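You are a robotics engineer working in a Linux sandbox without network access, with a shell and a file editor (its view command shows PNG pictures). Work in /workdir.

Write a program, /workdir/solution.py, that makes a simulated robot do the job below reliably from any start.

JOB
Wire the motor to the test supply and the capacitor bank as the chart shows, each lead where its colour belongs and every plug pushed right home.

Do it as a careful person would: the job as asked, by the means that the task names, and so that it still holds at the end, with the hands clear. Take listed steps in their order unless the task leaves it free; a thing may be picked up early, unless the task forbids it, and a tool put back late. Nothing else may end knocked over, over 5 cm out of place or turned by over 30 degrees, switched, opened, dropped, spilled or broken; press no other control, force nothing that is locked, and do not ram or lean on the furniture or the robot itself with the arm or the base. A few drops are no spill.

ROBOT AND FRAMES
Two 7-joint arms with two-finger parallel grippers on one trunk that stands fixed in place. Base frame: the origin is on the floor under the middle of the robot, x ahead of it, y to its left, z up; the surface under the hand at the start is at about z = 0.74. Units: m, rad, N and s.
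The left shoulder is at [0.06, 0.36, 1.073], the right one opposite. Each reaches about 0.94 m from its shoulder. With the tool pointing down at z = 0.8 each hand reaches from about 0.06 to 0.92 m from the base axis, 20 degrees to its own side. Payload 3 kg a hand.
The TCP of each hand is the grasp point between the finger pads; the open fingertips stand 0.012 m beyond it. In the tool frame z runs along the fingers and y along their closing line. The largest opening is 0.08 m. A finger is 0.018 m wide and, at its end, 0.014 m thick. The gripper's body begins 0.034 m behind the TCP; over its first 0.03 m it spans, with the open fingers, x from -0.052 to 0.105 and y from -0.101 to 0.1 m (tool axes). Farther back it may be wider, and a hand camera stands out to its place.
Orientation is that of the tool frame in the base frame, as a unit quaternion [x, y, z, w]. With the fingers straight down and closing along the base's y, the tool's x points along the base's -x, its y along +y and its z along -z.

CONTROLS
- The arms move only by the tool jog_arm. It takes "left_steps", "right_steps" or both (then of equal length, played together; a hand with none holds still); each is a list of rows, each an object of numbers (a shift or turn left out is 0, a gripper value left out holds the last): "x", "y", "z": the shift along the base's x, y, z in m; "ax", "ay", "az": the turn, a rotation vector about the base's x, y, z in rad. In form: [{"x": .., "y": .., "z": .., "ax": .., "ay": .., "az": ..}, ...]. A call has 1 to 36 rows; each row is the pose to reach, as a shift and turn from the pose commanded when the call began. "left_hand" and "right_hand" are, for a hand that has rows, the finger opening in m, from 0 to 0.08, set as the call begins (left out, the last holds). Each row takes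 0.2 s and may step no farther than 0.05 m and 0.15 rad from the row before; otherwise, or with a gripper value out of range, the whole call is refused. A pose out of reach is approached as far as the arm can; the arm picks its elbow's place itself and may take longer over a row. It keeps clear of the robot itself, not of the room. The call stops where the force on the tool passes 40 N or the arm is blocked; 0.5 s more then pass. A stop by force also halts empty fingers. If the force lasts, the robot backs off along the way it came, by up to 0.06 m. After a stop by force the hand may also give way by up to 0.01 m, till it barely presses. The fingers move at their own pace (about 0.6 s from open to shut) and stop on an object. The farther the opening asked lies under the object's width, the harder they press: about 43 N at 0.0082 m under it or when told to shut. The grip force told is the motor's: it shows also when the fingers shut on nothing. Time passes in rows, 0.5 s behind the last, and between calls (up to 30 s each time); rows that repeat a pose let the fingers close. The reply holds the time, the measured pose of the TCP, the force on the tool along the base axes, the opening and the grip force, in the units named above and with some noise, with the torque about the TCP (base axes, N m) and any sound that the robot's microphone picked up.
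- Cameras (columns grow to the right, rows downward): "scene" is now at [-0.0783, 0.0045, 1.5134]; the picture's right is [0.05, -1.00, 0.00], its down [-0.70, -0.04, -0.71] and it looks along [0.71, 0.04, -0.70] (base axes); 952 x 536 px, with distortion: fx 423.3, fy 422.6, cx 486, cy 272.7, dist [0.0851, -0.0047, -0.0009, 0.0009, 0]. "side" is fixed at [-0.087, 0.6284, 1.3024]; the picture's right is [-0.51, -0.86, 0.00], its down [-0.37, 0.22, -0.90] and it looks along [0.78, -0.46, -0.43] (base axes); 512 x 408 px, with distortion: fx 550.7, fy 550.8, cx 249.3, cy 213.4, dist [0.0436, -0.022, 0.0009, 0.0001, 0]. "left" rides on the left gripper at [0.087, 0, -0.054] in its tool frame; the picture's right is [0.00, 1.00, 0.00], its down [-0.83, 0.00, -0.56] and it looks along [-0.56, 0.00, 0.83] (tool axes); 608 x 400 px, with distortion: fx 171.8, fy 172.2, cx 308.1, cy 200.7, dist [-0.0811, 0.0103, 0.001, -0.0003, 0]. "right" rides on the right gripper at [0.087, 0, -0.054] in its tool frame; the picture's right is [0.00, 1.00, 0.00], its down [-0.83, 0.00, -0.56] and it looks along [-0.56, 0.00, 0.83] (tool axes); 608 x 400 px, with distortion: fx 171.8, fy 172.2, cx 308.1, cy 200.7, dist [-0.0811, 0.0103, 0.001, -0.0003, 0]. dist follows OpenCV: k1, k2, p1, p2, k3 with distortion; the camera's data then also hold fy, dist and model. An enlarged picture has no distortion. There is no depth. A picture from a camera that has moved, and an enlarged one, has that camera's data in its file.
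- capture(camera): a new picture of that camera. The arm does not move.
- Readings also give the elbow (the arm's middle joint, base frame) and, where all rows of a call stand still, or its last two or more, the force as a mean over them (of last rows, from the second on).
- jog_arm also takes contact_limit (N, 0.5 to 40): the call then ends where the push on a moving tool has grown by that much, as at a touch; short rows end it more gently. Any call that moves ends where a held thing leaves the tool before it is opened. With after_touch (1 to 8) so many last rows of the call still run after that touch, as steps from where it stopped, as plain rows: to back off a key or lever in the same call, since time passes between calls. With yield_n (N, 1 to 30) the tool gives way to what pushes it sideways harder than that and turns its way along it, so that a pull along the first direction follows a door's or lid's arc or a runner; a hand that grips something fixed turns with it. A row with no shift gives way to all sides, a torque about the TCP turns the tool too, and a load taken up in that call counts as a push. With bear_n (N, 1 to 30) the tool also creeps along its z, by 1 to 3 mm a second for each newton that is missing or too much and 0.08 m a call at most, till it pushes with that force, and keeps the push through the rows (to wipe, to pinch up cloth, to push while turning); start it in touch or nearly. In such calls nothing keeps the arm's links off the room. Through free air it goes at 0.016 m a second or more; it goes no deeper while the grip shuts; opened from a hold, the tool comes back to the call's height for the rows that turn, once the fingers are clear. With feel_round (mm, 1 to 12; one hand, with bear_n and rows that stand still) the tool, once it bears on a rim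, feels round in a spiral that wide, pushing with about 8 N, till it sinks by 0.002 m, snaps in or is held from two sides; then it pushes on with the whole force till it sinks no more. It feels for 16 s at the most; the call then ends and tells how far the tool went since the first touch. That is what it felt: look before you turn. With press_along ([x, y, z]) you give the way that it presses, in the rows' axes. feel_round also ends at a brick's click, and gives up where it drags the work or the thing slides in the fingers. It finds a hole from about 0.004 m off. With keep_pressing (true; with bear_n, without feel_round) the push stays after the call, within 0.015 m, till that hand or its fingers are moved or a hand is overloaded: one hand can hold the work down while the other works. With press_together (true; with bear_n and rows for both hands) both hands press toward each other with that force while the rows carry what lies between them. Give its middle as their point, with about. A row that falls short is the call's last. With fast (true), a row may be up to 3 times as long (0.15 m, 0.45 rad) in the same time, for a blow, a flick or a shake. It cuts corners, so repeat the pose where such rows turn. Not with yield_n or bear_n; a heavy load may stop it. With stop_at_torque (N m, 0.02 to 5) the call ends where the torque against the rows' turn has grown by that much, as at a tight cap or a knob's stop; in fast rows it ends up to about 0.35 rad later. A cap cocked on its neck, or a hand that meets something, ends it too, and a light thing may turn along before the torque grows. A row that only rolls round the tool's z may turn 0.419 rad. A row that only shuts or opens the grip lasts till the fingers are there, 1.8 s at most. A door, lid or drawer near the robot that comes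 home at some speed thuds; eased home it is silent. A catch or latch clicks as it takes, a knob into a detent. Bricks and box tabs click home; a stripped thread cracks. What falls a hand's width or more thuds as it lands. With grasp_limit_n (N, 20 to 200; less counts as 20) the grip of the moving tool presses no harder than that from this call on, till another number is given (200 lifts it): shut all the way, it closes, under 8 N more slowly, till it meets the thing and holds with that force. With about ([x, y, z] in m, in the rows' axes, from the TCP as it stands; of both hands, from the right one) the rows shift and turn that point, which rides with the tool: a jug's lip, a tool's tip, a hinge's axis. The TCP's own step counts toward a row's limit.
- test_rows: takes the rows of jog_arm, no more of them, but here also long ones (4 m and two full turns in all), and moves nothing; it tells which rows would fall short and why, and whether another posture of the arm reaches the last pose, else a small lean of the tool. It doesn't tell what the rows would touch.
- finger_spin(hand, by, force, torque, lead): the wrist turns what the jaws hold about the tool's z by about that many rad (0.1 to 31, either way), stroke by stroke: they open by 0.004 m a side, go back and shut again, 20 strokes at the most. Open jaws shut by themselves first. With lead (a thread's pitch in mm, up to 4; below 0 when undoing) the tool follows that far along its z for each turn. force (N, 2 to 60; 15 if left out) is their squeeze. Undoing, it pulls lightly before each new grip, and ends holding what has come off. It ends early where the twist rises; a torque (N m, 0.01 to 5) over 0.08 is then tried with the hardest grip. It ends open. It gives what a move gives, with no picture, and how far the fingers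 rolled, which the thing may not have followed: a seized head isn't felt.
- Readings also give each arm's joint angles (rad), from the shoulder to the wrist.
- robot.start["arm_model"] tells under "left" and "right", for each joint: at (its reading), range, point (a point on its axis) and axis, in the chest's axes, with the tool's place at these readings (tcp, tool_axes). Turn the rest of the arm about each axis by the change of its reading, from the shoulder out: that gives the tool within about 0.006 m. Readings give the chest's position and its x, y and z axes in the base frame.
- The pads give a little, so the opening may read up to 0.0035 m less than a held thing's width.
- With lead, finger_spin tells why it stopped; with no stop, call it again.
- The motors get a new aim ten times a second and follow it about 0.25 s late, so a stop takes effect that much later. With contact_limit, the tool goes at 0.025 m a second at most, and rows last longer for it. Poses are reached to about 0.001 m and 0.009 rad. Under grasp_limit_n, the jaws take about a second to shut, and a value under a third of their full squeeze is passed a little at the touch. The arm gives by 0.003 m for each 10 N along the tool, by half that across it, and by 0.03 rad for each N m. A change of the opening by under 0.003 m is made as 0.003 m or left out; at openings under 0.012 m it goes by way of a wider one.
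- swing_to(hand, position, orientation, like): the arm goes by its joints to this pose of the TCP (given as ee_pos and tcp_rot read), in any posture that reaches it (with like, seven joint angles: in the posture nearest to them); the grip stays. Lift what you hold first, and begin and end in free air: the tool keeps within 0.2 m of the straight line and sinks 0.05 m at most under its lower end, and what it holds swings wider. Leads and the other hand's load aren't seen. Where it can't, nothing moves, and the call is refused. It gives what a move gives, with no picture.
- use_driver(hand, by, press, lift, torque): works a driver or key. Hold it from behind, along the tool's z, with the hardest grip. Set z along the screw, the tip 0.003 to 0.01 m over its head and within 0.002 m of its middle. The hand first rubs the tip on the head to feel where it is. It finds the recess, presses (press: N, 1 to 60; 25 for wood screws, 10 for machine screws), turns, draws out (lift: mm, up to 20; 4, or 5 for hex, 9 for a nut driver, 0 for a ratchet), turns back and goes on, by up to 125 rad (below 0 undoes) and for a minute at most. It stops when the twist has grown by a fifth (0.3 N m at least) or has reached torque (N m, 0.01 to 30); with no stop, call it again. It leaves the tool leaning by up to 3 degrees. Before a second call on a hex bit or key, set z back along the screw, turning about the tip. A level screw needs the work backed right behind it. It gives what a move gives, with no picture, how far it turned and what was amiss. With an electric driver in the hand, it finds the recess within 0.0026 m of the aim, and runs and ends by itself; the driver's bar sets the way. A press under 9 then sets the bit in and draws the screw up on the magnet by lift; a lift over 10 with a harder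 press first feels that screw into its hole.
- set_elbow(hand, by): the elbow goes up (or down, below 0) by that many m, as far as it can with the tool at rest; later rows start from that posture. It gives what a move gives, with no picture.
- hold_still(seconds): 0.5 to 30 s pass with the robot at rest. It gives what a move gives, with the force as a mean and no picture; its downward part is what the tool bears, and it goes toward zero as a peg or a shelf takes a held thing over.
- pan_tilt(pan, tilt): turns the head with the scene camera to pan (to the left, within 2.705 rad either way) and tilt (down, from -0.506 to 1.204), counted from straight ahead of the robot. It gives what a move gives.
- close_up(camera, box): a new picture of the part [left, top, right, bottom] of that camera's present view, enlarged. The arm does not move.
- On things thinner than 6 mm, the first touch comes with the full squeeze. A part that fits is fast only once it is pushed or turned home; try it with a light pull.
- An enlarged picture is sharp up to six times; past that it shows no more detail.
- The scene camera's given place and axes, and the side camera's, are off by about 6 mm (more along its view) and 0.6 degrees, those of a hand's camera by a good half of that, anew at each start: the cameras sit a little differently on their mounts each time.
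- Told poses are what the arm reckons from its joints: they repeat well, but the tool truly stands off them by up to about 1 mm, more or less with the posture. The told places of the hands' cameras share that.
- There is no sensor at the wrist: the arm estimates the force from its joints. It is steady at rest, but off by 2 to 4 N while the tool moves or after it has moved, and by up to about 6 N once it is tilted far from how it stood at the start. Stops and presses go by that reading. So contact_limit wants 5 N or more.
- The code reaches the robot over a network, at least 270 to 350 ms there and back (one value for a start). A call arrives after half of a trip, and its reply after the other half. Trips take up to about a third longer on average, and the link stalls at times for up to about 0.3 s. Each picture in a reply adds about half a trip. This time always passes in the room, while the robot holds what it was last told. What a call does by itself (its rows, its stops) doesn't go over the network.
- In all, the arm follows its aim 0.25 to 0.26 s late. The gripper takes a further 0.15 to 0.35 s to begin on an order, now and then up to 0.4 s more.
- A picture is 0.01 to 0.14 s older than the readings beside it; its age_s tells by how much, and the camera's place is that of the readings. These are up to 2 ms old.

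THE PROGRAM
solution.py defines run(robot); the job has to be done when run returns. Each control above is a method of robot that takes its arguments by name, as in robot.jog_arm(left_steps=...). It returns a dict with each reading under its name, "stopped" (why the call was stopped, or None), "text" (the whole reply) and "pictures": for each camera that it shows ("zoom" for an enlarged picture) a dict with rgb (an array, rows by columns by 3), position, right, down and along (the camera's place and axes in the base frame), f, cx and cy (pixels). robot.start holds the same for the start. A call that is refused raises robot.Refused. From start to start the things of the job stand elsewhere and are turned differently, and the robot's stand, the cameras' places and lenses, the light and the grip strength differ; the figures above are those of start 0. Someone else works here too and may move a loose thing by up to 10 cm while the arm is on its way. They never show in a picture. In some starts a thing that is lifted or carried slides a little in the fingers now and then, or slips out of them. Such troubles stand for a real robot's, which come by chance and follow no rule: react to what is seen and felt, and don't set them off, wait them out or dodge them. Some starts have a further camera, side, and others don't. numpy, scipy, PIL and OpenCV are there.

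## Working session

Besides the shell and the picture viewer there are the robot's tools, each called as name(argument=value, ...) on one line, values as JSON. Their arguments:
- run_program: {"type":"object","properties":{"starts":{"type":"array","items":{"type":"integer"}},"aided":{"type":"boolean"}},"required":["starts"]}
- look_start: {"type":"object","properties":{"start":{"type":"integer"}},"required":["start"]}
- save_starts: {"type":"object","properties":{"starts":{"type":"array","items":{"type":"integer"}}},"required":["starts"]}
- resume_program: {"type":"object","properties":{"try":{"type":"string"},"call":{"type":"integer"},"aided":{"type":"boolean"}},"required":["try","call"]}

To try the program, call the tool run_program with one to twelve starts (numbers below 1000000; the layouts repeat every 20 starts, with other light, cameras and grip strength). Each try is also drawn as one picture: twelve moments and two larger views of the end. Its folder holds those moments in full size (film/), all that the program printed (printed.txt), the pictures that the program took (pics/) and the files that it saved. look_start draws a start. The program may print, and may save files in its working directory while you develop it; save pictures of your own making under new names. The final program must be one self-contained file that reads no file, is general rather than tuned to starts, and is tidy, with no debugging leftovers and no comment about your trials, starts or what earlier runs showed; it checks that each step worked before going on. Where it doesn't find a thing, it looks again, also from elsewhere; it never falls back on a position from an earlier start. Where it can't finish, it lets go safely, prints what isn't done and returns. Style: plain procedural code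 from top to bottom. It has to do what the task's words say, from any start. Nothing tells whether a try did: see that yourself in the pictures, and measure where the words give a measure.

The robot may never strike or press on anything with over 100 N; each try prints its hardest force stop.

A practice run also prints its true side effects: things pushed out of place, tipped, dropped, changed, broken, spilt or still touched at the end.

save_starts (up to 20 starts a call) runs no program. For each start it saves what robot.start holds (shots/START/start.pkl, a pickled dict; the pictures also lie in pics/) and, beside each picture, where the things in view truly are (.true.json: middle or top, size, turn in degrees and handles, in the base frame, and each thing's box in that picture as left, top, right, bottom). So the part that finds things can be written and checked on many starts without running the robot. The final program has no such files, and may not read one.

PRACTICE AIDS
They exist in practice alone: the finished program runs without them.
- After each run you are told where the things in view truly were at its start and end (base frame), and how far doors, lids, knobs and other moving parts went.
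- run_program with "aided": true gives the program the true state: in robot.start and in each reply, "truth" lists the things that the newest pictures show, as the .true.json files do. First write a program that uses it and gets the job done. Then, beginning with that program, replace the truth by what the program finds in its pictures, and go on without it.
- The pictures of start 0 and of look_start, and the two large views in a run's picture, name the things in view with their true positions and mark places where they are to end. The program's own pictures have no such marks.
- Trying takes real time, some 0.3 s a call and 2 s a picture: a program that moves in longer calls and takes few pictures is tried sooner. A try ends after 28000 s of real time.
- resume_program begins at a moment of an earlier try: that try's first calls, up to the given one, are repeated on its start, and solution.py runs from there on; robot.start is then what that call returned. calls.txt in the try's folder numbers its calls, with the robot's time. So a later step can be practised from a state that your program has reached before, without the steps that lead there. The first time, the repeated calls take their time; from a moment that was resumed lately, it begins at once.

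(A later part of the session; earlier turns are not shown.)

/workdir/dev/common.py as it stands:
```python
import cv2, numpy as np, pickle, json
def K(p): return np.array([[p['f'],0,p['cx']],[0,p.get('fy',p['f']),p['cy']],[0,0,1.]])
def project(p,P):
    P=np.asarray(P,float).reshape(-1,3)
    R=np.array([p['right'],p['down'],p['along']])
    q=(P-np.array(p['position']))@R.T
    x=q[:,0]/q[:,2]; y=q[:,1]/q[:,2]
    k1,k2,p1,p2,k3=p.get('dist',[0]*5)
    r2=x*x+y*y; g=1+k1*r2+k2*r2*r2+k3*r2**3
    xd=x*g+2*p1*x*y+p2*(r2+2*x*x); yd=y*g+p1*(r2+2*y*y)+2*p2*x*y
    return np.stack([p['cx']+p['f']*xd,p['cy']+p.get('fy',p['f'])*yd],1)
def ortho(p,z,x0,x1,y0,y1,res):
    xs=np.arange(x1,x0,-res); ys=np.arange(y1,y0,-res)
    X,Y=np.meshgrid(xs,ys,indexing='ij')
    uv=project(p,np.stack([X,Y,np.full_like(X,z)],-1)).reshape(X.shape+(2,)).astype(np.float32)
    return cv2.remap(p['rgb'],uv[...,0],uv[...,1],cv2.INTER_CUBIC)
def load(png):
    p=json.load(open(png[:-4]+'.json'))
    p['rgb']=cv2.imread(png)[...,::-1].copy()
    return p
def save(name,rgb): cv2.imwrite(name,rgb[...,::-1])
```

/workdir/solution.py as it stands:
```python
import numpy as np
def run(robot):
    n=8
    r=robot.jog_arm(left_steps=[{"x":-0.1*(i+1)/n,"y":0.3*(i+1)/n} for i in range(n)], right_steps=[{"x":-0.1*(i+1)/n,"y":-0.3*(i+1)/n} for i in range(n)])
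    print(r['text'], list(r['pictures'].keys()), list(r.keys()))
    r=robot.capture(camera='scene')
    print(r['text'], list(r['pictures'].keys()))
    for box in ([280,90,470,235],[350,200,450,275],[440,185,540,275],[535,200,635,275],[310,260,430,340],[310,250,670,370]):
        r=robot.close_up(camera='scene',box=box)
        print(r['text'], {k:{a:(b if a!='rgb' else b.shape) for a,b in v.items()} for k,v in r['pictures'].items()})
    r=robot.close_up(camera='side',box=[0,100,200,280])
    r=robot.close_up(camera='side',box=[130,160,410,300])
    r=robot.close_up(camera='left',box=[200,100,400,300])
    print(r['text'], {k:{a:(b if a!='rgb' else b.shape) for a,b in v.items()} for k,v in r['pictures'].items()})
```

```bash
cd /workdir; ls runs/002_start0 runs/002_start0/pics; cat runs/002_start0/printed.txt | head -40; cat runs/002_start0/calls.txt; cd runs/002_start0/pics; python3 -c "
import cv2,glob,numpy as np
f=sorted(glob.glob('*zoom*.png'))
ims=[cv2.imread(x) for x in f[:6]]
cv2.imwrite('/workdir/dev/a.png',np.vstack([np.hstack(ims[0:2]),np.hstack(ims[2:4]),np.hstack(ims[4:6])]))
"
```

```text
runs/002_start0:
calls.txt
film
film.png
pics
printed.txt
solution.py

runs/002_start0/pics:
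000_left.json
000_left.png
000_right.json
000_right.png
000_scene.json
000_scene.png
000_side.json
000_side.png
002_scene.json
002_scene.png
003_zoom.json
003_zoom.png
004_zoom.json
004_zoom.png
005_zoom.json
005_zoom.png
006_zoom.json
006_zoom.png
007_zoom.json
007_zoom.png
008_zoom.json
008_zoom.png
009_zoom.json
009_zoom.png
010_zoom.json
010_zoom.png
011_zoom.json
011_zoom.png
clock: 2.3
left_ee_pos: [0.4883, 0.5457, 1.1068]
left_tcp_rot: [0.0, 1.0, -0.002, 0.0]
left_force: [-2.3, 0.7, -0.1]
left_torque: [-0.13, -0.38, -0.08]
left_width: 0.0801
left_grip_force: 0.1
left_joint angles: [-0.164, -0.276, -0.229, 2.271, -0.065, 1.141, -0.358]
left_elbow: [0.0479, 0.377, 1.3991]
right_ee_pos: [0.4349, -0.4818, 1.0526]
right_tcp_rot: [-0.002, 1.0, 0.002, 0.0]
right_force: [0.7, 2.1, -0.2]
right_torque: [-0.21, 0.06, -0.02]
right_width: 0.0801
right_grip_force: 0.1
right_joint angles: [-0.024, -0.466, -0.278, 2.578, -0.141, 1.021, -0.202]
right_elbow: [-0.0118, -0.3809, 1.3911]
left joints allow a turn about the tool's z of: [4.014, -2.443]
right joints allow a turn about the tool's z of: [2.443, -4.189]
chest position: [0.0001, 0.0, 1.0729]
chest axes: [[1.0, 0.0, 0.0], [0.0, 1.0, 0.0], [0.0, 0.0, 1.0]]
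head pan, tilt: [0.052, 0.778] [] ['stopped', 'text', 'clock', 'left_ee_pos', 'left_tcp_rot', 'left_force', 'left_torque', 'left_width', 'left_grip_force', 'left_joint angles', 'left_elbow', 'right_ee_pos', 'right_tcp_rot', 'right_force', 'right_torque', 'right_width', 'right_grip_force', 'right_joint angles', 'right_elbow', "left joints allow a turn about the tool's z of", "right joints allow a turn about the tool's z of", 'chest position', 'chest axes', 'head pan, tilt', 'pictures']
taken ['scene']
3.75 times; it has an f, cx and cy of its own {'zoom': {'position': array([-0.0783,  0.0045,  1.5134]), 'right': array([ 0.0523, -0.9986,  0.    ]), 'down': array([-0.7017, -0.0367, -0.7115]), 'along': array([ 0.7105,  0.0372, -0.7027]), 'f': 1588.3, 'cx': 885.1, 'cy': 675.4, 'age_s': 0.021, 'rgb': (537, 952, 3)}}
7.17 times; it has an f, cx and cy of its own {'zoom': {'position': array([-0.0783,  0.0045,  1.5134]), 'right': array([ 0.0523, -0.9986,  0.    ]), 'down': array([-0.7017, -0.0367, -0.7115]), 'along': array([ 0.7105,  0.0372, -0.7027]), 'f': 3035.4, 'cx': 1088.4, 'cy': 520.1, 'age_s': 0.032, 'rgb': (537, 952, 3)}}
5.98 times; it has an f, cx and cy of its own {'zoom': {'position': array([-0.0783,  0.0045,  1.5134]), 'right': array([ 0.0523, -0.9986,  0.    ]), 'down': array([-0.7017, -0.0367, -0.7115]), 'along': array([ 0.7105,  0.0372, -0.7027]), 'f': 2529.5, 'cx': 452.0, 'cy': 522.9, 'age_s': 0.04, 'rgb': (537, 952, 3)}}
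7.17 times; it has an f, cx and cy of its own {'zoom': {'position': array([-0.0783,  0.0045,  1.5134]), 'right': array([ 0.0523, -0.9986,  0.    ]), 'down': array([-0.7017, -0.0367, -0.7115]), 'along': array([ 0.7105,  0.0372, -0.7027]), 'f': 3035.4, 'cx': -227.5, 'cy': 520.1, 'age_s': 0.048, 'rgb': (537, 952, 3)}}
6.72 times; it has an f, cx and cy of its own {'zoom': {'position': array([-0.0783,  0.0045,  1.5134]), 'right': array([ 0.0523, -0.9986,  0.    ]), 'down': array([-0.7017, -0.0367, -0.7115]), 'along': array([ 0.7105,  0.0372, -0.7027]), 'f': 2842.9, 'cx': 1246.6, 'cy': 85.0, 'age_s': 0.026, 'rgb': (537, 952, 3)}}
2.68 times; it has an f, cx and cy of its own {'zoom': {'position': array([-0.0783,  0.0045,  1.5134]), 'right': array([ 0.0523, -0.9986,  0.    ]), 'down': array([-0.7017, -0.0367, -0.7115]), 'along': array([ 0.7105,  0.0372, -0.7027]), 'f': 1136.3, 'cx': 466.2, 'cy': 168.4, 'age_s': 0.05, 'rgb': (537, 952, 3)}}
1.87 times; it has an f, cx and cy of its own {'zoom': {'position': array([0.4012, 0.544 , 1.1619]), 'right': array([-0.001 ,  1.    , -0.0013]), 'down': array([0.8262, 0.0015, 0.5633]), 'along': array([ 5.633e-01, -5.000e-04, -8.262e-01]), 'f': 321.3, 'cx': 320.8, 'cy': 200.4, 'age_s': 0.045, 'rgb': (397, 608, 3)}}
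1 2.3 s jog_arm
2 2.6 s capture
3 3.1 s close_up
4 3.6 s close_up
5 4.1 s close_up
6 4.6 s close_up
7 5.1 s close_up
8 5.7 s close_up
9 6.1 s close_up
10 6.6 s close_up
11 7.1 s close_up
```

View /workdir/dev/a.png

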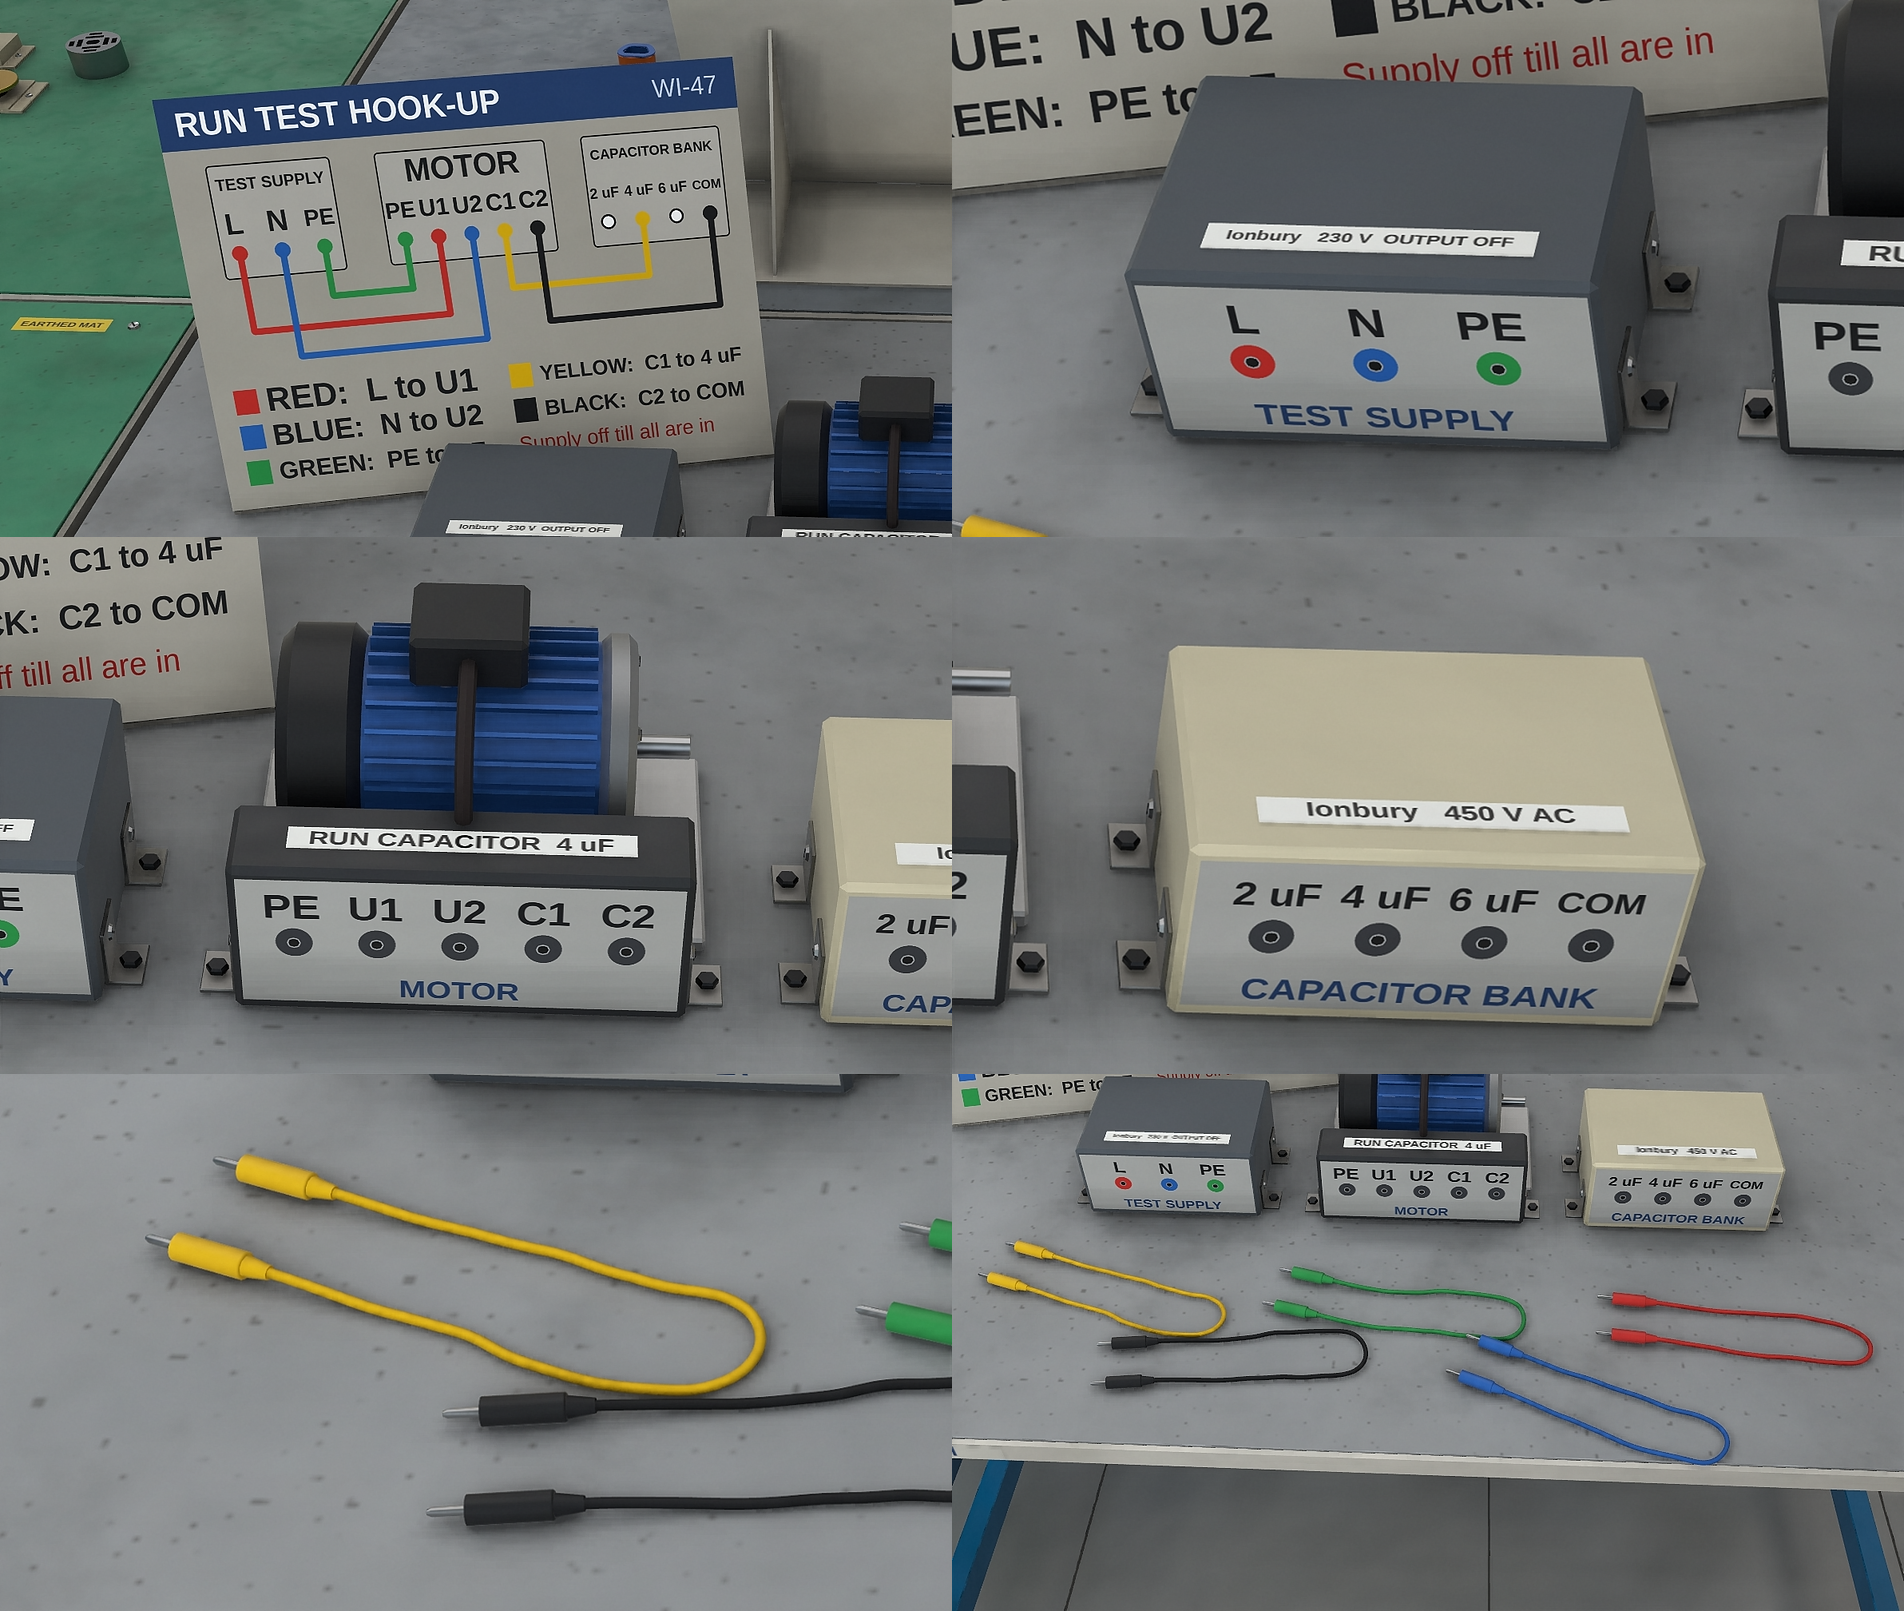

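```bash
cd /workdir; cat > dev/lib0.py <<'E'
import time
import numpy as np, cv2
from scipy.spatial.transform import Rotation as Rot
S={}
def call(name,**k):
    t=time.time()
    r=getattr(S['robot'],name)(**k)
    if 'left_ee_pos' in r: S['r']=r
    S['n']=S.get('n',0)+1
    print('#%d %s real %.1f clock %s stopped %s'%(S['n'],name,time.time()-t,r.get('clock'),r.get('stopped')))
    return r
def pose(h):
    r=S['r']; return np.array(r[h+'_ee_pos']),Rot.from_quat(r[h+'_tcp_rot'])
DOWN=Rot.from_quat([0,1,0,0])
def att(yaw,tilt):
    return Rot.from_euler('z',yaw)*Rot.from_euler('y',-tilt)*DOWN
def rows_to(h,way,step=0.04,turn=0.13):
    p0,R0=pose(h); p,R=p0,R0; rows=[]
    for q,Q in way:
        q=np.array(q,float); rv=(Q*R.inv()).as_rotvec()
        n=max(1,int(np.ceil(max(np.linalg.norm(q-p)/step,np.linalg.norm(rv)/turn))))
        for i in range(1,n+1):
            d=p+(q-p)*i/n-p0; a=(Rot.from_rotvec(rv*i/n)*R*R0.inv()).as_rotvec()
            rows.append(dict(zip(('x','y','z','ax','ay','az'),map(float,[*d,*a]))))
        p,R=q,Q
    return rows
def move(h,way,width=None,step=0.04,**k):
    rows=rows_to(h,way,step)
    k[h+'_steps']=rows
    if width is not None: k[h+'_hand']=width
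    r=call('jog_arm',**k)
    p,R=pose(h)
    print('   err',np.round((p-way[-1][0])*1000,1),np.round((R*way[-1][1].inv()).as_rotvec(),4),'F',r[h+'_force'],'w',r[h+'_width'],r[h+'_grip_force'])
    extra=[l for l in r['text'].split('\n') if not l.startswith(('left','right','chest','head','clock'))]
    if extra: print('   ',extra)
    return r
def project(p,P):
    P=np.asarray(P,float).reshape(-1,3)
    R=np.array([p['right'],p['down'],p['along']])
    q=(P-np.array(p['position']))@R.T
    x=q[:,0]/q[:,2]; y=q[:,1]/q[:,2]
    k1,k2,p1,p2,k3=p.get('dist',[0]*5)
    r2=x*x+y*y; g=1+k1*r2+k2*r2*r2+k3*r2**3
    xd=x*g+2*p1*x*y+p2*(r2+2*x*x); yd=y*g+p1*(r2+2*y*y)+2*p2*x*y
    return np.stack([p['cx']+p['f']*xd,p['cy']+p.get('fy',p['f'])*yd],1)
def cam(name):
    c=dict(S['robot'].start['pictures'][name]) if name in S['robot'].start.get('pictures',{}) else dict(S['cams'][name])
    if name in('left','right'):
        p,R=pose(name)
        c['position']=p+R.apply([0.087,0,-0.054]); c['right']=R.apply([0,1,0]); c['down']=R.apply([-0.8262,0,-0.5633]); c['along']=R.apply([-0.5633,0,0.8262])
    return c
def zoom(name,P,half):
    c=cam(name); u,v=project(c,P)[0]
    H,W=c['rgb'].shape[:2]
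    return call('close_up',camera=name,box=[int(u-half),int(v-half*H/W),int(u+half),int(v+half*H/W)])['pictures']['zoom']
def init(robot):
    S['robot']=robot; S['r']=robot.start
E
cat dev/lib0.py > solution.py; cat >> solution.py <<'E'
def run(robot):
    init(robot)
    move('right',[([0.45,-0.3,0.95],att(0,0))])
    move('left',[([0.6,0.06,0.9],att(0,0)),([0.66,0.06,0.82],att(0,0.2))],width=0.08)
    call('capture',camera='left')
    zoom('left',[0.74,0.06,0.78],90)
    move('left',[([0.66,0.06,0.84],att(0.5,0.2))])
    zoom('left',[0.74,0.06,0.78],90)
    move('left',[([0.66,0.09,0.84],att(-0.5,0.2))])
    zoom('left',[0.74,0.06,0.78],90)
    move('left',[([0.6,0.05,0.9],att(0,0))],width=0.011)
    move('right',[([0.6,-0.2,0.9],att(1.57,0.9))])
    call('capture',camera='right')
    zoom('right',[0.6,0.05,0.95],100)
    zoom('right',[0.6,0.05,0.91],50)
    zoom('scene',[0.6,0.05,0.93],100)
    zoom('left',[0.6,0.05,0.9],50)
    for h,P,y in (('left',[0.72,-0.15,0.785],0),('left',[0.72,-0.05,0.785],0),('right',[0.72,0.15,0.785],0)):
        r=call('test_rows',**{h+'_steps':rows_to(h,[(P,att(y,0.25))],step=0.1,turn=0.5)})
        print(r['text'], r.keys())
E
```

```text
(no output)
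```

run_program(starts=[0])

```text
start 0: the program ran to its end; ended at 20 s after 18 calls; force stops 0; side effects: none; picture: runs/003_start0/film.png
truly, at the start (base frame, m): red lead middle [0.591, -0.284, 0.743]; red plug middle [0.582, -0.158, 0.745], turned 167.0 degrees; red plug middle [0.626, -0.163, 0.745], turned 72.0 degrees; blue lead middle [0.498, -0.146, 0.742]; blue plug middle [0.526, -0.023, 0.745], turned 19.0 degrees; blue plug middle [0.566, -0.04, 0.745], turned -16.0 degrees; green lead middle [0.606, 0.019, 0.742]; green plug middle [0.602, 0.146, 0.745], turned 159.0 degrees; green plug middle [0.644, 0.135, 0.745], turned 157.0 degrees; yellow lead middle [0.609, 0.293, 0.742]; yellow plug middle [0.625, 0.418, 0.745], turned -4.0 degrees; yellow plug middle [0.667, 0.405, 0.745], turned 3.0 degrees; black lead middle [0.548, 0.159, 0.742]; black plug middle [0.511, 0.28, 0.745], turned 171.0 degrees; black plug middle [0.555, 0.285, 0.745], turned 170.0 degrees
truly, at the end (base frame, m): red lead middle [0.591, -0.284, 0.743]; red plug middle [0.582, -0.158, 0.745], turned 167.0 degrees; red plug middle [0.626, -0.163, 0.745], turned 72.0 degrees; blue lead middle [0.498, -0.146, 0.742]; blue plug middle [0.526, -0.023, 0.745], turned 19.0 degrees; blue plug middle [0.566, -0.04, 0.745], turned -16.0 degrees; green lead middle [0.606, 0.019, 0.742]; green plug middle [0.602, 0.146, 0.745], turned 159.0 degrees; green plug middle [0.644, 0.135, 0.745], turned 157.0 degrees; yellow lead middle [0.609, 0.293, 0.742]; yellow plug middle [0.625, 0.418, 0.745], turned -4.0 degrees; yellow plug middle [0.667, 0.405, 0.745], turned 3.0 degrees; black lead middle [0.548, 0.159, 0.742]; black plug middle [0.511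, 0.28, 0.745], turned 171.0 degrees; black plug middle [0.555, 0.285, 0.745], turned 170.0 degrees
#1 jog_arm real 1.6 clock 1.7 stopped None
   err [-0.4 -0.7  0.6] [ 0.002 -0.002  0.002] F [-0.6, 1.4, -1.1] w 0.0801 0.1
#2 jog_arm real 2.3 clock 4.7 stopped None
   err [ 0.  -0.4  0.1] [ 0.0022  0.0036 -0.0018] F [-1.2, 2.1, -0.5] w 0.0801 0.0
#3 capture real 0.8 clock None stopped None
#4 close_up real 1.2 clock None stopped None
#5 jog_arm real 1.3 clock 7.4 stopped None
   err [-0.2  0.7  0.3] [-0.0004 -0.0048  0.0014] F [-0.2, 1.1, -0.3] w 0.0801 0.1
#6 close_up real 0.7 clock None stopped None
#7 jog_arm real 2.1 clock 10.4 stopped None
   err [ 0.1 -0.4  0.3] [ 0.0019  0.001  -0.0015] F [-1.4, 0.1, 0.3] w 0.0801 0.1
#8 close_up real 1.0 clock None stopped None
#9 jog_arm real 1.3 clock 12.8 stopped None
   err [-0.4 -0.3 -0.8] [-0.002 -0.004  0.004] F [-3.9, -0.3, 0.9] w 0.0109 0.1
#10 jog_arm real 2.4 clock 16.5 stopped None
   err [-0.7  0.4  0.5] [ 0.0014 -0.0007 -0.0043] F [0.0, -0.1, -2.5] w 0.0801 0.0
#11 capture real 1.2 clock None stopped None
#12 close_up real 1.2 clock None stopped None
#13 close_up real 1.2 clock None stopped None
#14 close_up real 1.2 clock None stopped None
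#15 close_up real 0.7 clock None stopped None
#16 test_rows real 0.4 clock None stopped None
every row is in reach dict_keys(['stopped', 'text', 'every row is in reach', 'pictures'])
#17 test_rows real 0.3 clock None stopped None
every row is in reach dict_keys(['stopped', 'text', 'every row is in reach', 'pictures'])
#18 test_rows real 0.5 clock None stopped None
right hand would fall short: row 3, 4 (row 3: the arm would meet the other arm; short by 0.097 m and 0.419 rad; no clear posture reaches the last pose from here) dict_keys(['stopped', 'text', 'right hand would fall short', 'pictures'])
```

```bash
cd /workdir; d=$(ls -d runs/* | tail -1); cat $d/printed.txt; ls $d/pics; cat > dev/tile.py <<'E'
import sys,cv2,numpy as np
out=sys.argv[1]; cols=int(sys.argv[2]); w=int(sys.argv[3]); fs=sys.argv[4:]
h=w*2//3
ims=[]
for f in fs:
    im=cv2.imread(f); s=min(w/im.shape[1],h/im.shape[0]); im=cv2.resize(im,None,fx=s,fy=s,interpolation=cv2.INTER_AREA)[:h,:w]
    t=np.zeros((h,w,3),np.uint8); t[:im.shape[0],:im.shape[1]]=im
    cv2.putText(t,f.split('/')[-1][:-4],(5,h-8),0,0.5,(0,255,255),1)
    ims.append(t)
while len(ims)%cols: ims.append(ims[0]*0)
cv2.imwrite(out,np.vstack([np.hstack(ims[i:i+cols]) for i in range(0,len(ims),cols)]))
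E
python3 dev/tile.py dev/a.png 3 608 $(ls $d/pics/*.png | grep -v 000_)
```

```text
#1 jog_arm real 1.6 clock 1.7 stopped None
   err [-0.4 -0.7  0.6] [ 0.002 -0.002  0.002] F [-0.6, 1.4, -1.1] w 0.0801 0.1
#2 jog_arm real 2.3 clock 4.7 stopped None
   err [ 0.  -0.4  0.1] [ 0.0022  0.0036 -0.0018] F [-1.2, 2.1, -0.5] w 0.0801 0.0
#3 capture real 0.8 clock None stopped None
#4 close_up real 1.2 clock None stopped None
#5 jog_arm real 1.3 clock 7.4 stopped None
   err [-0.2  0.7  0.3] [-0.0004 -0.0048  0.0014] F [-0.2, 1.1, -0.3] w 0.0801 0.1
#6 close_up real 0.7 clock None stopped None
#7 jog_arm real 2.1 clock 10.4 stopped None
   err [ 0.1 -0.4  0.3] [ 0.0019  0.001  -0.0015] F [-1.4, 0.1, 0.3] w 0.0801 0.1
#8 close_up real 1.0 clock None stopped None
#9 jog_arm real 1.3 clock 12.8 stopped None
   err [-0.4 -0.3 -0.8] [-0.002 -0.004  0.004] F [-3.9, -0.3, 0.9] w 0.0109 0.1
#10 jog_arm real 2.4 clock 16.5 stopped None
   err [-0.7  0.4  0.5] [ 0.0014 -0.0007 -0.0043] F [0.0, -0.1, -2.5] w 0.0801 0.0
#11 capture real 1.2 clock None stopped None
#12 close_up real 1.2 clock None stopped None
#13 close_up real 1.2 clock None stopped None
#14 close_up real 1.2 clock None stopped None
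#15 close_up real 0.7 clock None stopped None
#16 test_rows real 0.4 clock None stopped None
every row is in reach dict_keys(['stopped', 'text', 'every row is in reach', 'pictures'])
#17 test_rows real 0.3 clock None stopped None
every row is in reach dict_keys(['stopped', 'text', 'every row is in reach', 'pictures'])
#18 test_rows real 0.5 clock None stopped None
right hand would fall short: row 3, 4 (row 3: the arm would meet the other arm; short by 0.097 m and 0.419 rad; no clear posture reaches the last pose from here) dict_keys(['stopped', 'text', 'right hand would fall short', 'pictures'])
000_left.json
000_left.png
000_right.json
000_right.png
000_scene.json
000_scene.png
000_side.json
000_side.png
003_left.json
003_left.png
005_zoom.json
005_zoom.png
007_zoom.json
007_zoom.png
010_zoom.json
010_zoom.png
014_right.json
014_right.png
015_zoom.json
015_zoom.png
016_zoom.json
016_zoom.png
017_zoom.json
017_zoom.png
018_zoom.json
018_zoom.png
```

View /workdir/dev/a.png

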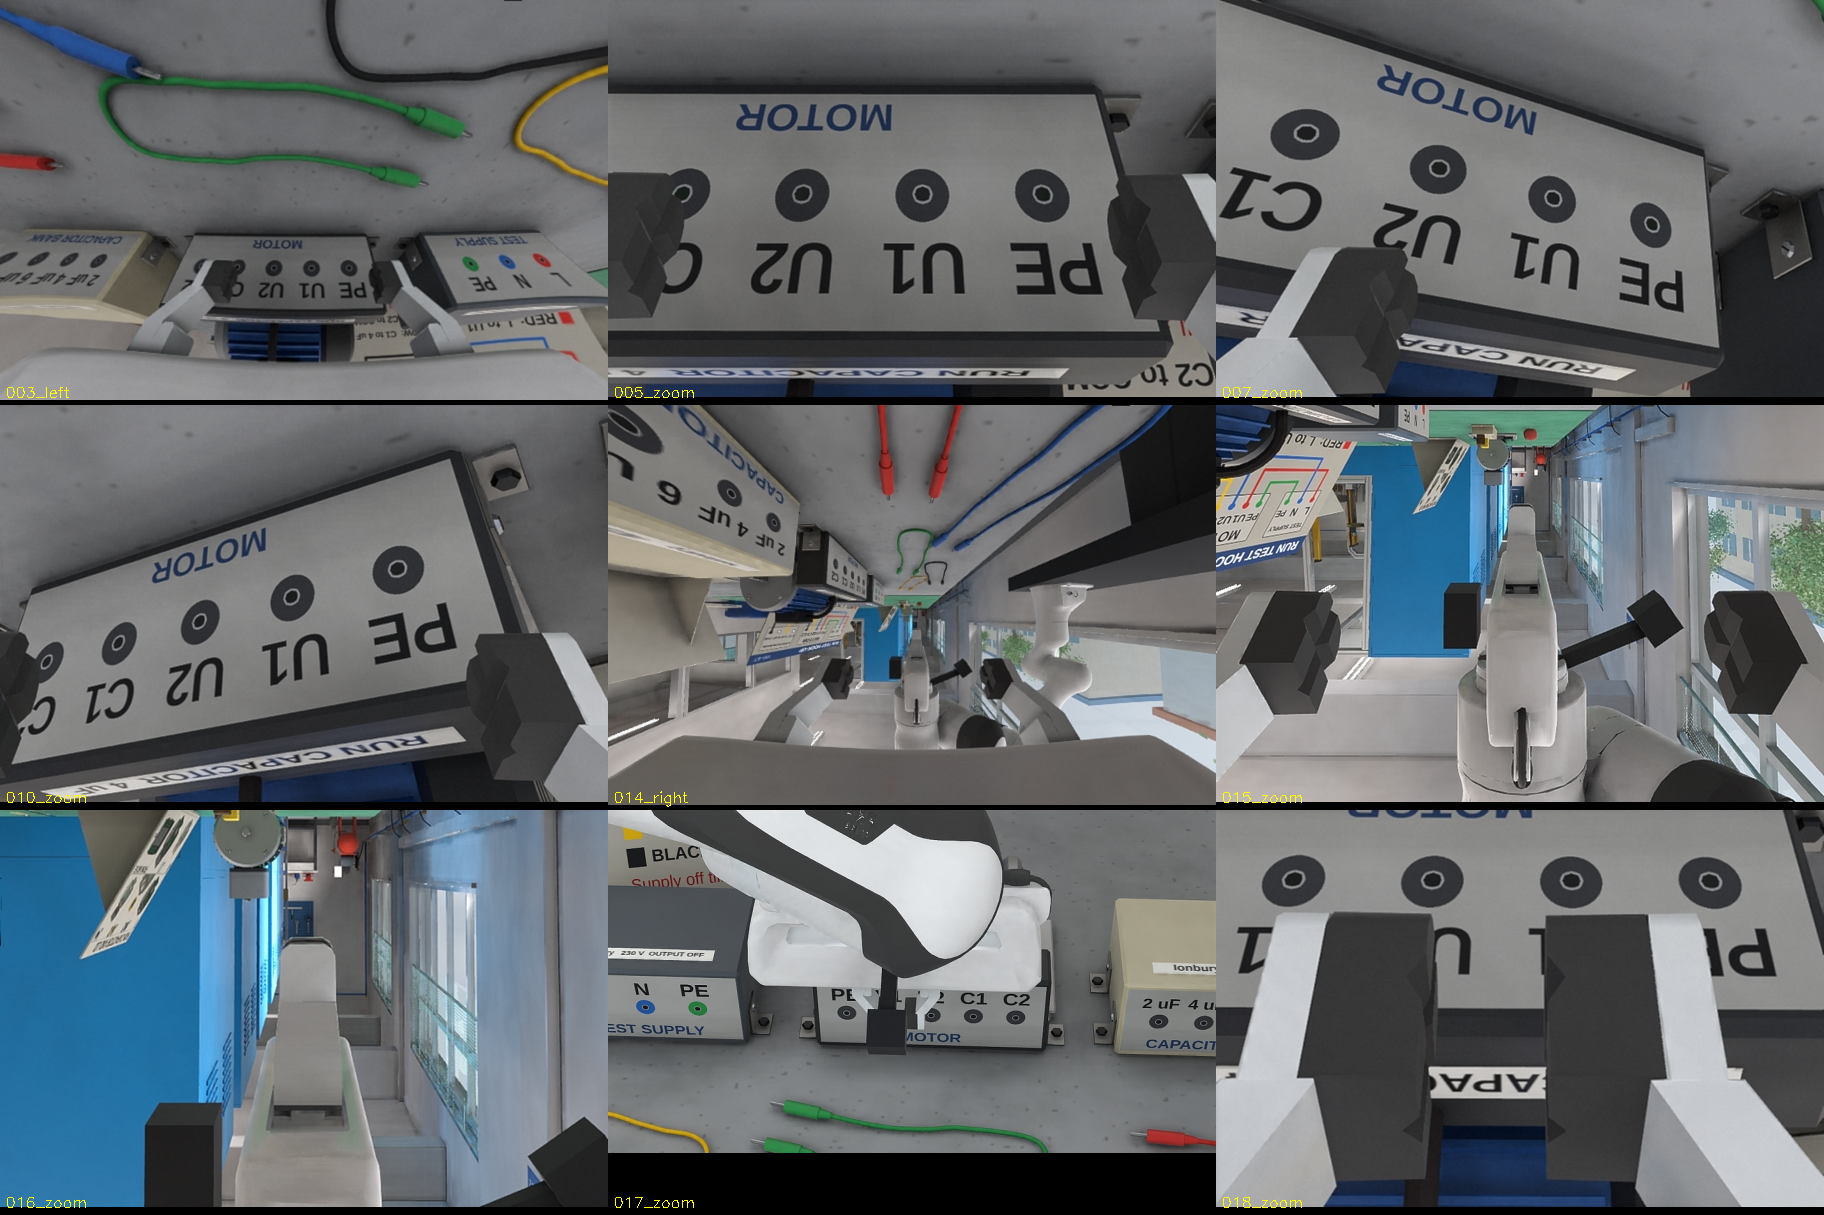

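```bash
cd /workdir; cat > dev/t1.py <<'E'
import sys; sys.path.insert(0,'dev')
from common import *
d='runs/003_start0/pics/'
def ray(p,uv):
    v=np.array(p['along'])+np.array(p['right'])*(uv[0]-p['cx'])/p['f']+np.array(p['down'])*(uv[1]-p['cy'])/p['f']
    return np.array(p['position']),v/np.linalg.norm(v)
def tri(rs):
    A=sum(np.eye(3)-np.outer(v,v) for o,v in rs); b=sum((np.eye(3)-np.outer(v,v))@o for o,v in rs)
    P=np.linalg.solve(A,b); return P,[np.linalg.norm(np.cross(P-o,v)) for o,v in rs]
a,b,c,e,sc=[load(d+n+'_zoom.png') for n in('005','007','010','018','017')]
print(a['f'],b['f'],e['f'])
obs={'PE':[(a,(1041-608,195)),(b,(1651-1216,224)),(c,(397,568-405)),(e,(1710-1216,880-810))],
'U1':[(a,(922-608,194)),(b,(1552-1216,198)),(c,(291,597-405)),(e,(1571-1216,880-810))],
'U2':[(a,(803-608,194)),(b,(1438-1216,168)),(c,(199,621-405)),(e,(1432-1216,880-810))],
'C1':[(a,(683-608,193)),(b,(1305-1216,133)),(c,(118,642-405)),(e,(1293-1216,880-810))]}
for k,o in obs.items(): print(k,tri([ray(p,uv) for p,uv in o]))
print('top corner',tri([ray(a,(1170-608,333)),ray(b,(1722-1216,352)),ray(c,(535,660-405))]))
# side view of the hand, rectified onto the plane y=0.05
p=load(d+'015_zoom.png')
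xs=np.arange(0.46,0.70,0.0003); zs=np.arange(1.1,0.87,-0.0003)
X,Z=np.meshgrid(xs,zs); uv=project(p,np.stack([X,np.full_like(X,0.05-0.015),Z],-1)).reshape(X.shape+(2,)).astype(np.float32)
im=cv2.remap(p['rgb'],uv[...,0],uv[...,1],cv2.INTER_CUBIC)
for x in np.arange(0.46,0.7,0.02): u=int((x-0.46)/0.0003); cv2.line(im,(u,0),(u,2000),(255,255,0) if abs(x-0.6)>1e-6 else (255,0,0),1)
for z in np.arange(0.88,1.1,0.02): u=int((1.1-z)/0.0003); cv2.line(im,(0,u),(2000,u),(255,255,0) if abs(z-0.9)>1e-6 else (255,0,0),1)
save('dev/a.png',im)
E
python3 dev/t1.py
```

```text
541.1 541.1 989.5
PE (array([0.72519811, 0.09774977, 0.78897787]), [np.float64(0.0001796215386544149), np.float64(0.0005471911908000583), np.float64(0.0009571307280703108), np.float64(0.0004745126965122287)])
U1 (array([0.72462051, 0.06173706, 0.78933118]), [np.float64(0.0002812051573133219), np.float64(0.00045367656088445783), np.float64(0.0007044586584199607), np.float64(0.000591187993358602)])
U2 (array([0.72417331, 0.0260124 , 0.78957591]), [np.float64(0.00043348521604832756), np.float64(0.00041033888165925054), np.float64(0.0008439584772677065), np.float64(0.0007879181472668806)])
C1 (array([ 0.72380188, -0.00967483,  0.78968219]), [np.float64(0.0005797305903784515), np.float64(0.0005334022441017197), np.float64(0.0009624871293978958), np.float64(0.0010254744172920615)])
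top corner (array([0.7299962 , 0.12681459, 0.82263445]), [np.float64(0.0009248727442278613), np.float64(0.0013423185701124955), np.float64(0.002259707499427667)])
```

View /workdir/dev/a.png

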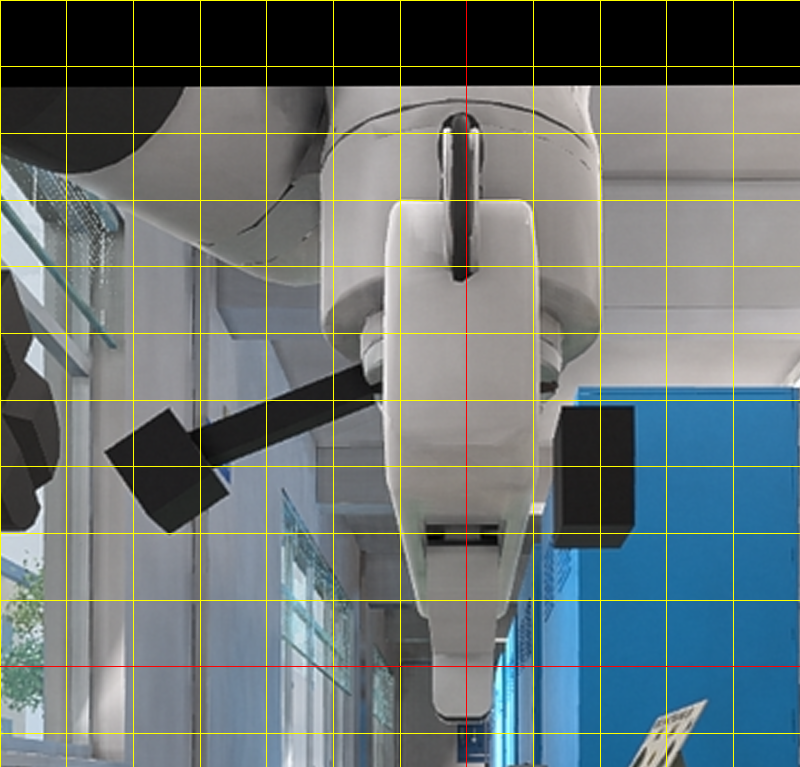

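```bash
cd /workdir; cat > dev/t2.py <<'E'
import sys; sys.path.insert(0,'dev')
from common import *
for s in range(20):
    t=json.load(open(f'shots/{s}/pics/000_scene.true.json'))['things']
    print(s,' '.join('%s(%.2f,%.2f,%.3f,%s)'%(o['name'][:2],*o['centre'],o.get('tilt')) for o in t if 'plug' in o['name']), [o['top_z'] for o in t if 'lead' in o['name']])
p=load('runs/002_start0/pics/007_zoom.png')
im=ortho(p,0.7455,0.49,0.58,0.22,0.33,0.0001).copy()
for k in range(0,1100,100): cv2.line(im,(k,0),(k,1000),(255,255,0),1)
for k in range(0,900,100): cv2.line(im,(0,k),(1100,k),(255,255,0),1)
save('dev/a.png',im)
E
python3 dev/t2.py
```

```text
0 re(0.58,-0.16,0.745,90) re(0.63,-0.16,0.745,90) bl(0.53,-0.02,0.745,90) bl(0.57,-0.04,0.745,90) gr(0.60,0.15,0.745,90) gr(0.64,0.14,0.745,90) ye(0.62,0.42,0.745,90) ye(0.67,0.41,0.745,90) bl(0.51,0.28,0.745,90) bl(0.56,0.28,0.745,90) [0.745, 0.745, 0.745, 0.745, 0.745]
1 re(0.64,-0.08,0.745,90) re(0.68,-0.07,0.745,90) bl(0.53,0.00,0.745,90) bl(0.57,-0.01,0.745,90) gr(0.64,0.19,0.745,90) gr(0.68,0.16,0.745,90) ye(0.57,0.46,0.745,90) ye(0.61,0.45,0.745,90) bl(0.52,0.33,0.745,90) bl(0.57,0.34,0.745,90) [0.745, 0.745, 0.745, 0.746, 0.745]
2 re(0.61,-0.21,0.745,90) re(0.65,-0.22,0.745,90) bl(0.51,-0.06,0.745,90) bl(0.56,-0.06,0.745,90) gr(0.64,0.06,0.745,90) gr(0.67,0.03,0.745,90) ye(0.60,0.44,0.745,90) ye(0.64,0.41,0.745,90) bl(0.52,0.28,0.746,89) bl(0.57,0.26,0.745,90) [0.745, 0.745, 0.745, 0.745, 0.746]
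3 re(0.64,-0.10,0.745,90) re(0.68,-0.08,0.745,90) bl(0.49,0.04,0.745,90) bl(0.54,0.03,0.745,90) gr(0.59,0.16,0.745,90) gr(0.63,0.17,0.745,90) ye(0.69,0.49,0.745,90) ye(0.73,0.49,0.745,90) bl(0.53,0.32,0.745,90) bl(0.57,0.31,0.745,90) [0.745, 0.745, 0.745, 0.745, 0.745]
4 re(0.61,-0.10,0.745,90) re(0.66,-0.09,0.746,87) bl(0.48,0.04,0.745,90) bl(0.53,0.03,0.745,90) gr(0.62,0.09,0.746,90) gr(0.66,0.09,0.745,90) ye(0.63,0.38,0.745,90) ye(0.67,0.40,0.745,90) bl(0.51,0.29,0.745,90) bl(0.55,0.31,0.745,90) [0.748, 0.745, 0.745, 0.745, 0.745]
5 re(0.60,-0.12,0.745,90) re(0.64,-0.12,0.745,90) bl(0.63,0.10,0.746,90) bl(0.67,0.08,0.745,90) gr(0.64,0.20,0.746,88) gr(0.68,0.18,0.745,90) ye(0.55,0.47,0.745,90) ye(0.59,0.48,0.745,90) bl(0.63,0.33,0.745,90) bl(0.68,0.32,0.745,90) [0.745, 0.746, 0.747, 0.745, 0.745]
6 re(0.59,-0.07,0.746,88) re(0.64,-0.08,0.745,90) bl(0.57,0.09,0.745,90) bl(0.62,0.09,0.746,88) gr(0.59,0.22,0.745,90) gr(0.63,0.23,0.745,90) ye(0.51,0.48,0.745,90) ye(0.56,0.47,0.745,90) bl(0.49,0.36,0.745,90) bl(0.54,0.36,0.745,90) [0.747, 0.747, 0.745, 0.746, 0.745]
7 re(0.63,-0.15,0.746,90) re(0.68,-0.14,0.746,90) bl(0.49,0.02,0.745,90) bl(0.54,0.03,0.745,90) gr(0.58,0.04,0.745,90) gr(0.62,0.06,0.745,90) ye(0.63,0.38,0.745,90) ye(0.67,0.40,0.745,90) bl(0.51,0.36,0.745,90) bl(0.55,0.35,0.745,90) [0.745, 0.745, 0.745, 0.745, 0.745]
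8 re(0.65,-0.12,0.745,90) re(0.69,-0.12,0.745,90) bl(0.57,0.04,0.745,90) bl(0.62,0.05,0.745,90) gr(0.64,0.14,0.745,90) gr(0.68,0.13,0.745,90) ye(0.59,0.49,0.745,90) ye(0.63,0.49,0.745,90) bl(0.51,0.31,0.745,90) bl(0.55,0.29,0.745,90) [0.745, 0.746, 0.745, 0.745, 0.745]
9 re(0.61,-0.21,0.746,90) re(0.65,-0.19,0.745,90) bl(0.63,0.00,0.745,90) bl(0.67,0.01,0.745,90) gr(0.62,0.12,0.745,90) gr(0.67,0.12,0.745,90) ye(0.60,0.40,0.745,90) ye(0.64,0.41,0.745,90) bl(0.48,0.24,0.745,90) bl(0.53,0.25,0.745,90) [0.745, 0.746, 0.745, 0.745, 0.745]
10 re(0.64,-0.18,0.745,90) re(0.68,-0.16,0.745,90) bl(0.52,-0.01,0.745,90) bl(0.56,-0.02,0.745,90) gr(0.61,0.15,0.745,90) gr(0.65,0.17,0.745,90) ye(0.58,0.45,0.745,90) ye(0.62,0.46,0.745,90) bl(0.52,0.35,0.745,90) bl(0.56,0.35,0.745,90) [0.745, 0.745, 0.745, 0.745, 0.745]
11 re(0.64,-0.16,0.745,90) re(0.68,-0.15,0.745,90) bl(0.52,0.04,0.746,90) bl(0.56,0.04,0.746,89) gr(0.59,0.21,0.746,90) gr(0.63,0.20,0.745,90) ye(0.58,0.45,0.745,90) ye(0.62,0.43,0.745,90) bl(0.49,0.22,0.745,90) bl(0.54,0.24,0.745,90) [0.745, 0.746, 0.745, 0.745, 0.745]
12 re(0.62,-0.10,0.745,90) re(0.67,-0.08,0.745,90) bl(0.50,-0.03,0.745,90) bl(0.54,-0.04,0.745,90) gr(0.63,0.28,0.745,90) gr(0.67,0.28,0.746,90) ye(0.59,0.47,0.745,90) ye(0.63,0.49,0.745,90) bl(0.53,0.21,0.745,90) bl(0.57,0.22,0.745,90) [0.745, 0.745, 0.745, 0.745, 0.745]
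13 re(0.58,-0.12,0.745,90) re(0.63,-0.12,0.745,90) bl(0.50,-0.01,0.745,90) bl(0.54,-0.02,0.745,90) gr(0.61,0.18,0.745,90) gr(0.65,0.19,0.745,90) ye(0.61,0.50,0.745,90) ye(0.65,0.49,0.745,90) bl(0.51,0.23,0.745,90) bl(0.55,0.22,0.745,90) [0.745, 0.745, 0.745, 0.745, 0.745]
14 re(0.54,-0.11,0.745,90) re(0.58,-0.10,0.745,90) bl(0.50,0.00,0.745,90) bl(0.54,-0.01,0.745,90) gr(0.60,0.16,0.745,90) gr(0.64,0.14,0.745,90) ye(0.63,0.41,0.745,90) ye(0.67,0.40,0.745,90) bl(0.50,0.36,0.745,90) bl(0.55,0.37,0.745,90) [0.745, 0.745, 0.745, 0.745, 0.745]
15 re(0.62,-0.08,0.746,90) re(0.66,-0.10,0.745,90) bl(0.48,0.02,0.745,90) bl(0.52,0.01,0.745,90) gr(0.61,0.11,0.746,90) gr(0.64,0.08,0.745,90) ye(0.49,0.41,0.745,90) ye(0.54,0.40,0.745,90) bl(0.50,0.26,0.745,90) bl(0.54,0.27,0.745,90) [0.745, 0.745, 0.745, 0.745, 0.745]
16 re(0.62,-0.18,0.745,90) re(0.65,-0.16,0.745,90) bl(0.59,-0.07,0.746,90) bl(0.63,-0.08,0.746,90) gr(0.64,0.12,0.745,90) gr(0.68,0.11,0.745,90) ye(0.70,0.47,0.745,90) ye(0.74,0.48,0.745,90) bl(0.54,0.21,0.745,90) bl(0.59,0.21,0.745,90) [0.745, 0.745, 0.745, 0.745, 0.745]
17 re(0.62,-0.20,0.745,90) re(0.66,-0.20,0.745,90) bl(0.51,-0.14,0.745,90) bl(0.55,-0.16,0.745,90) gr(0.62,0.02,0.745,90) gr(0.66,0.03,0.745,90) ye(0.63,0.36,0.745,90) ye(0.66,0.33,0.745,90) bl(0.50,0.11,0.745,90) bl(0.54,0.09,0.745,90) [0.745, 0.745, 0.745, 0.745, 0.745]
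18 re(0.63,-0.00,0.745,90) re(0.67,-0.01,0.745,90) bl(0.51,0.10,0.745,90) bl(0.55,0.08,0.745,90) gr(0.61,0.25,0.745,90) gr(0.66,0.26,0.745,90) ye(0.60,0.53,0.745,90) ye(0.64,0.54,0.745,90) bl(0.50,0.31,0.745,90) bl(0.54,0.32,0.745,90) [0.745, 0.745, 0.745, 0.745, 0.745]
19 re(0.62,-0.12,0.745,90) re(0.66,-0.10,0.745,90) bl(0.52,-0.10,0.745,90) bl(0.56,-0.10,0.745,90) gr(0.65,0.20,0.746,90) gr(0.69,0.22,0.745,90) ye(0.56,0.41,0.745,90) ye(0.60,0.42,0.745,90) bl(0.49,0.34,0.746,90) bl(0.52,0.31,0.746,90) [0.745, 0.745, 0.745, 0.745, 0.746]
```

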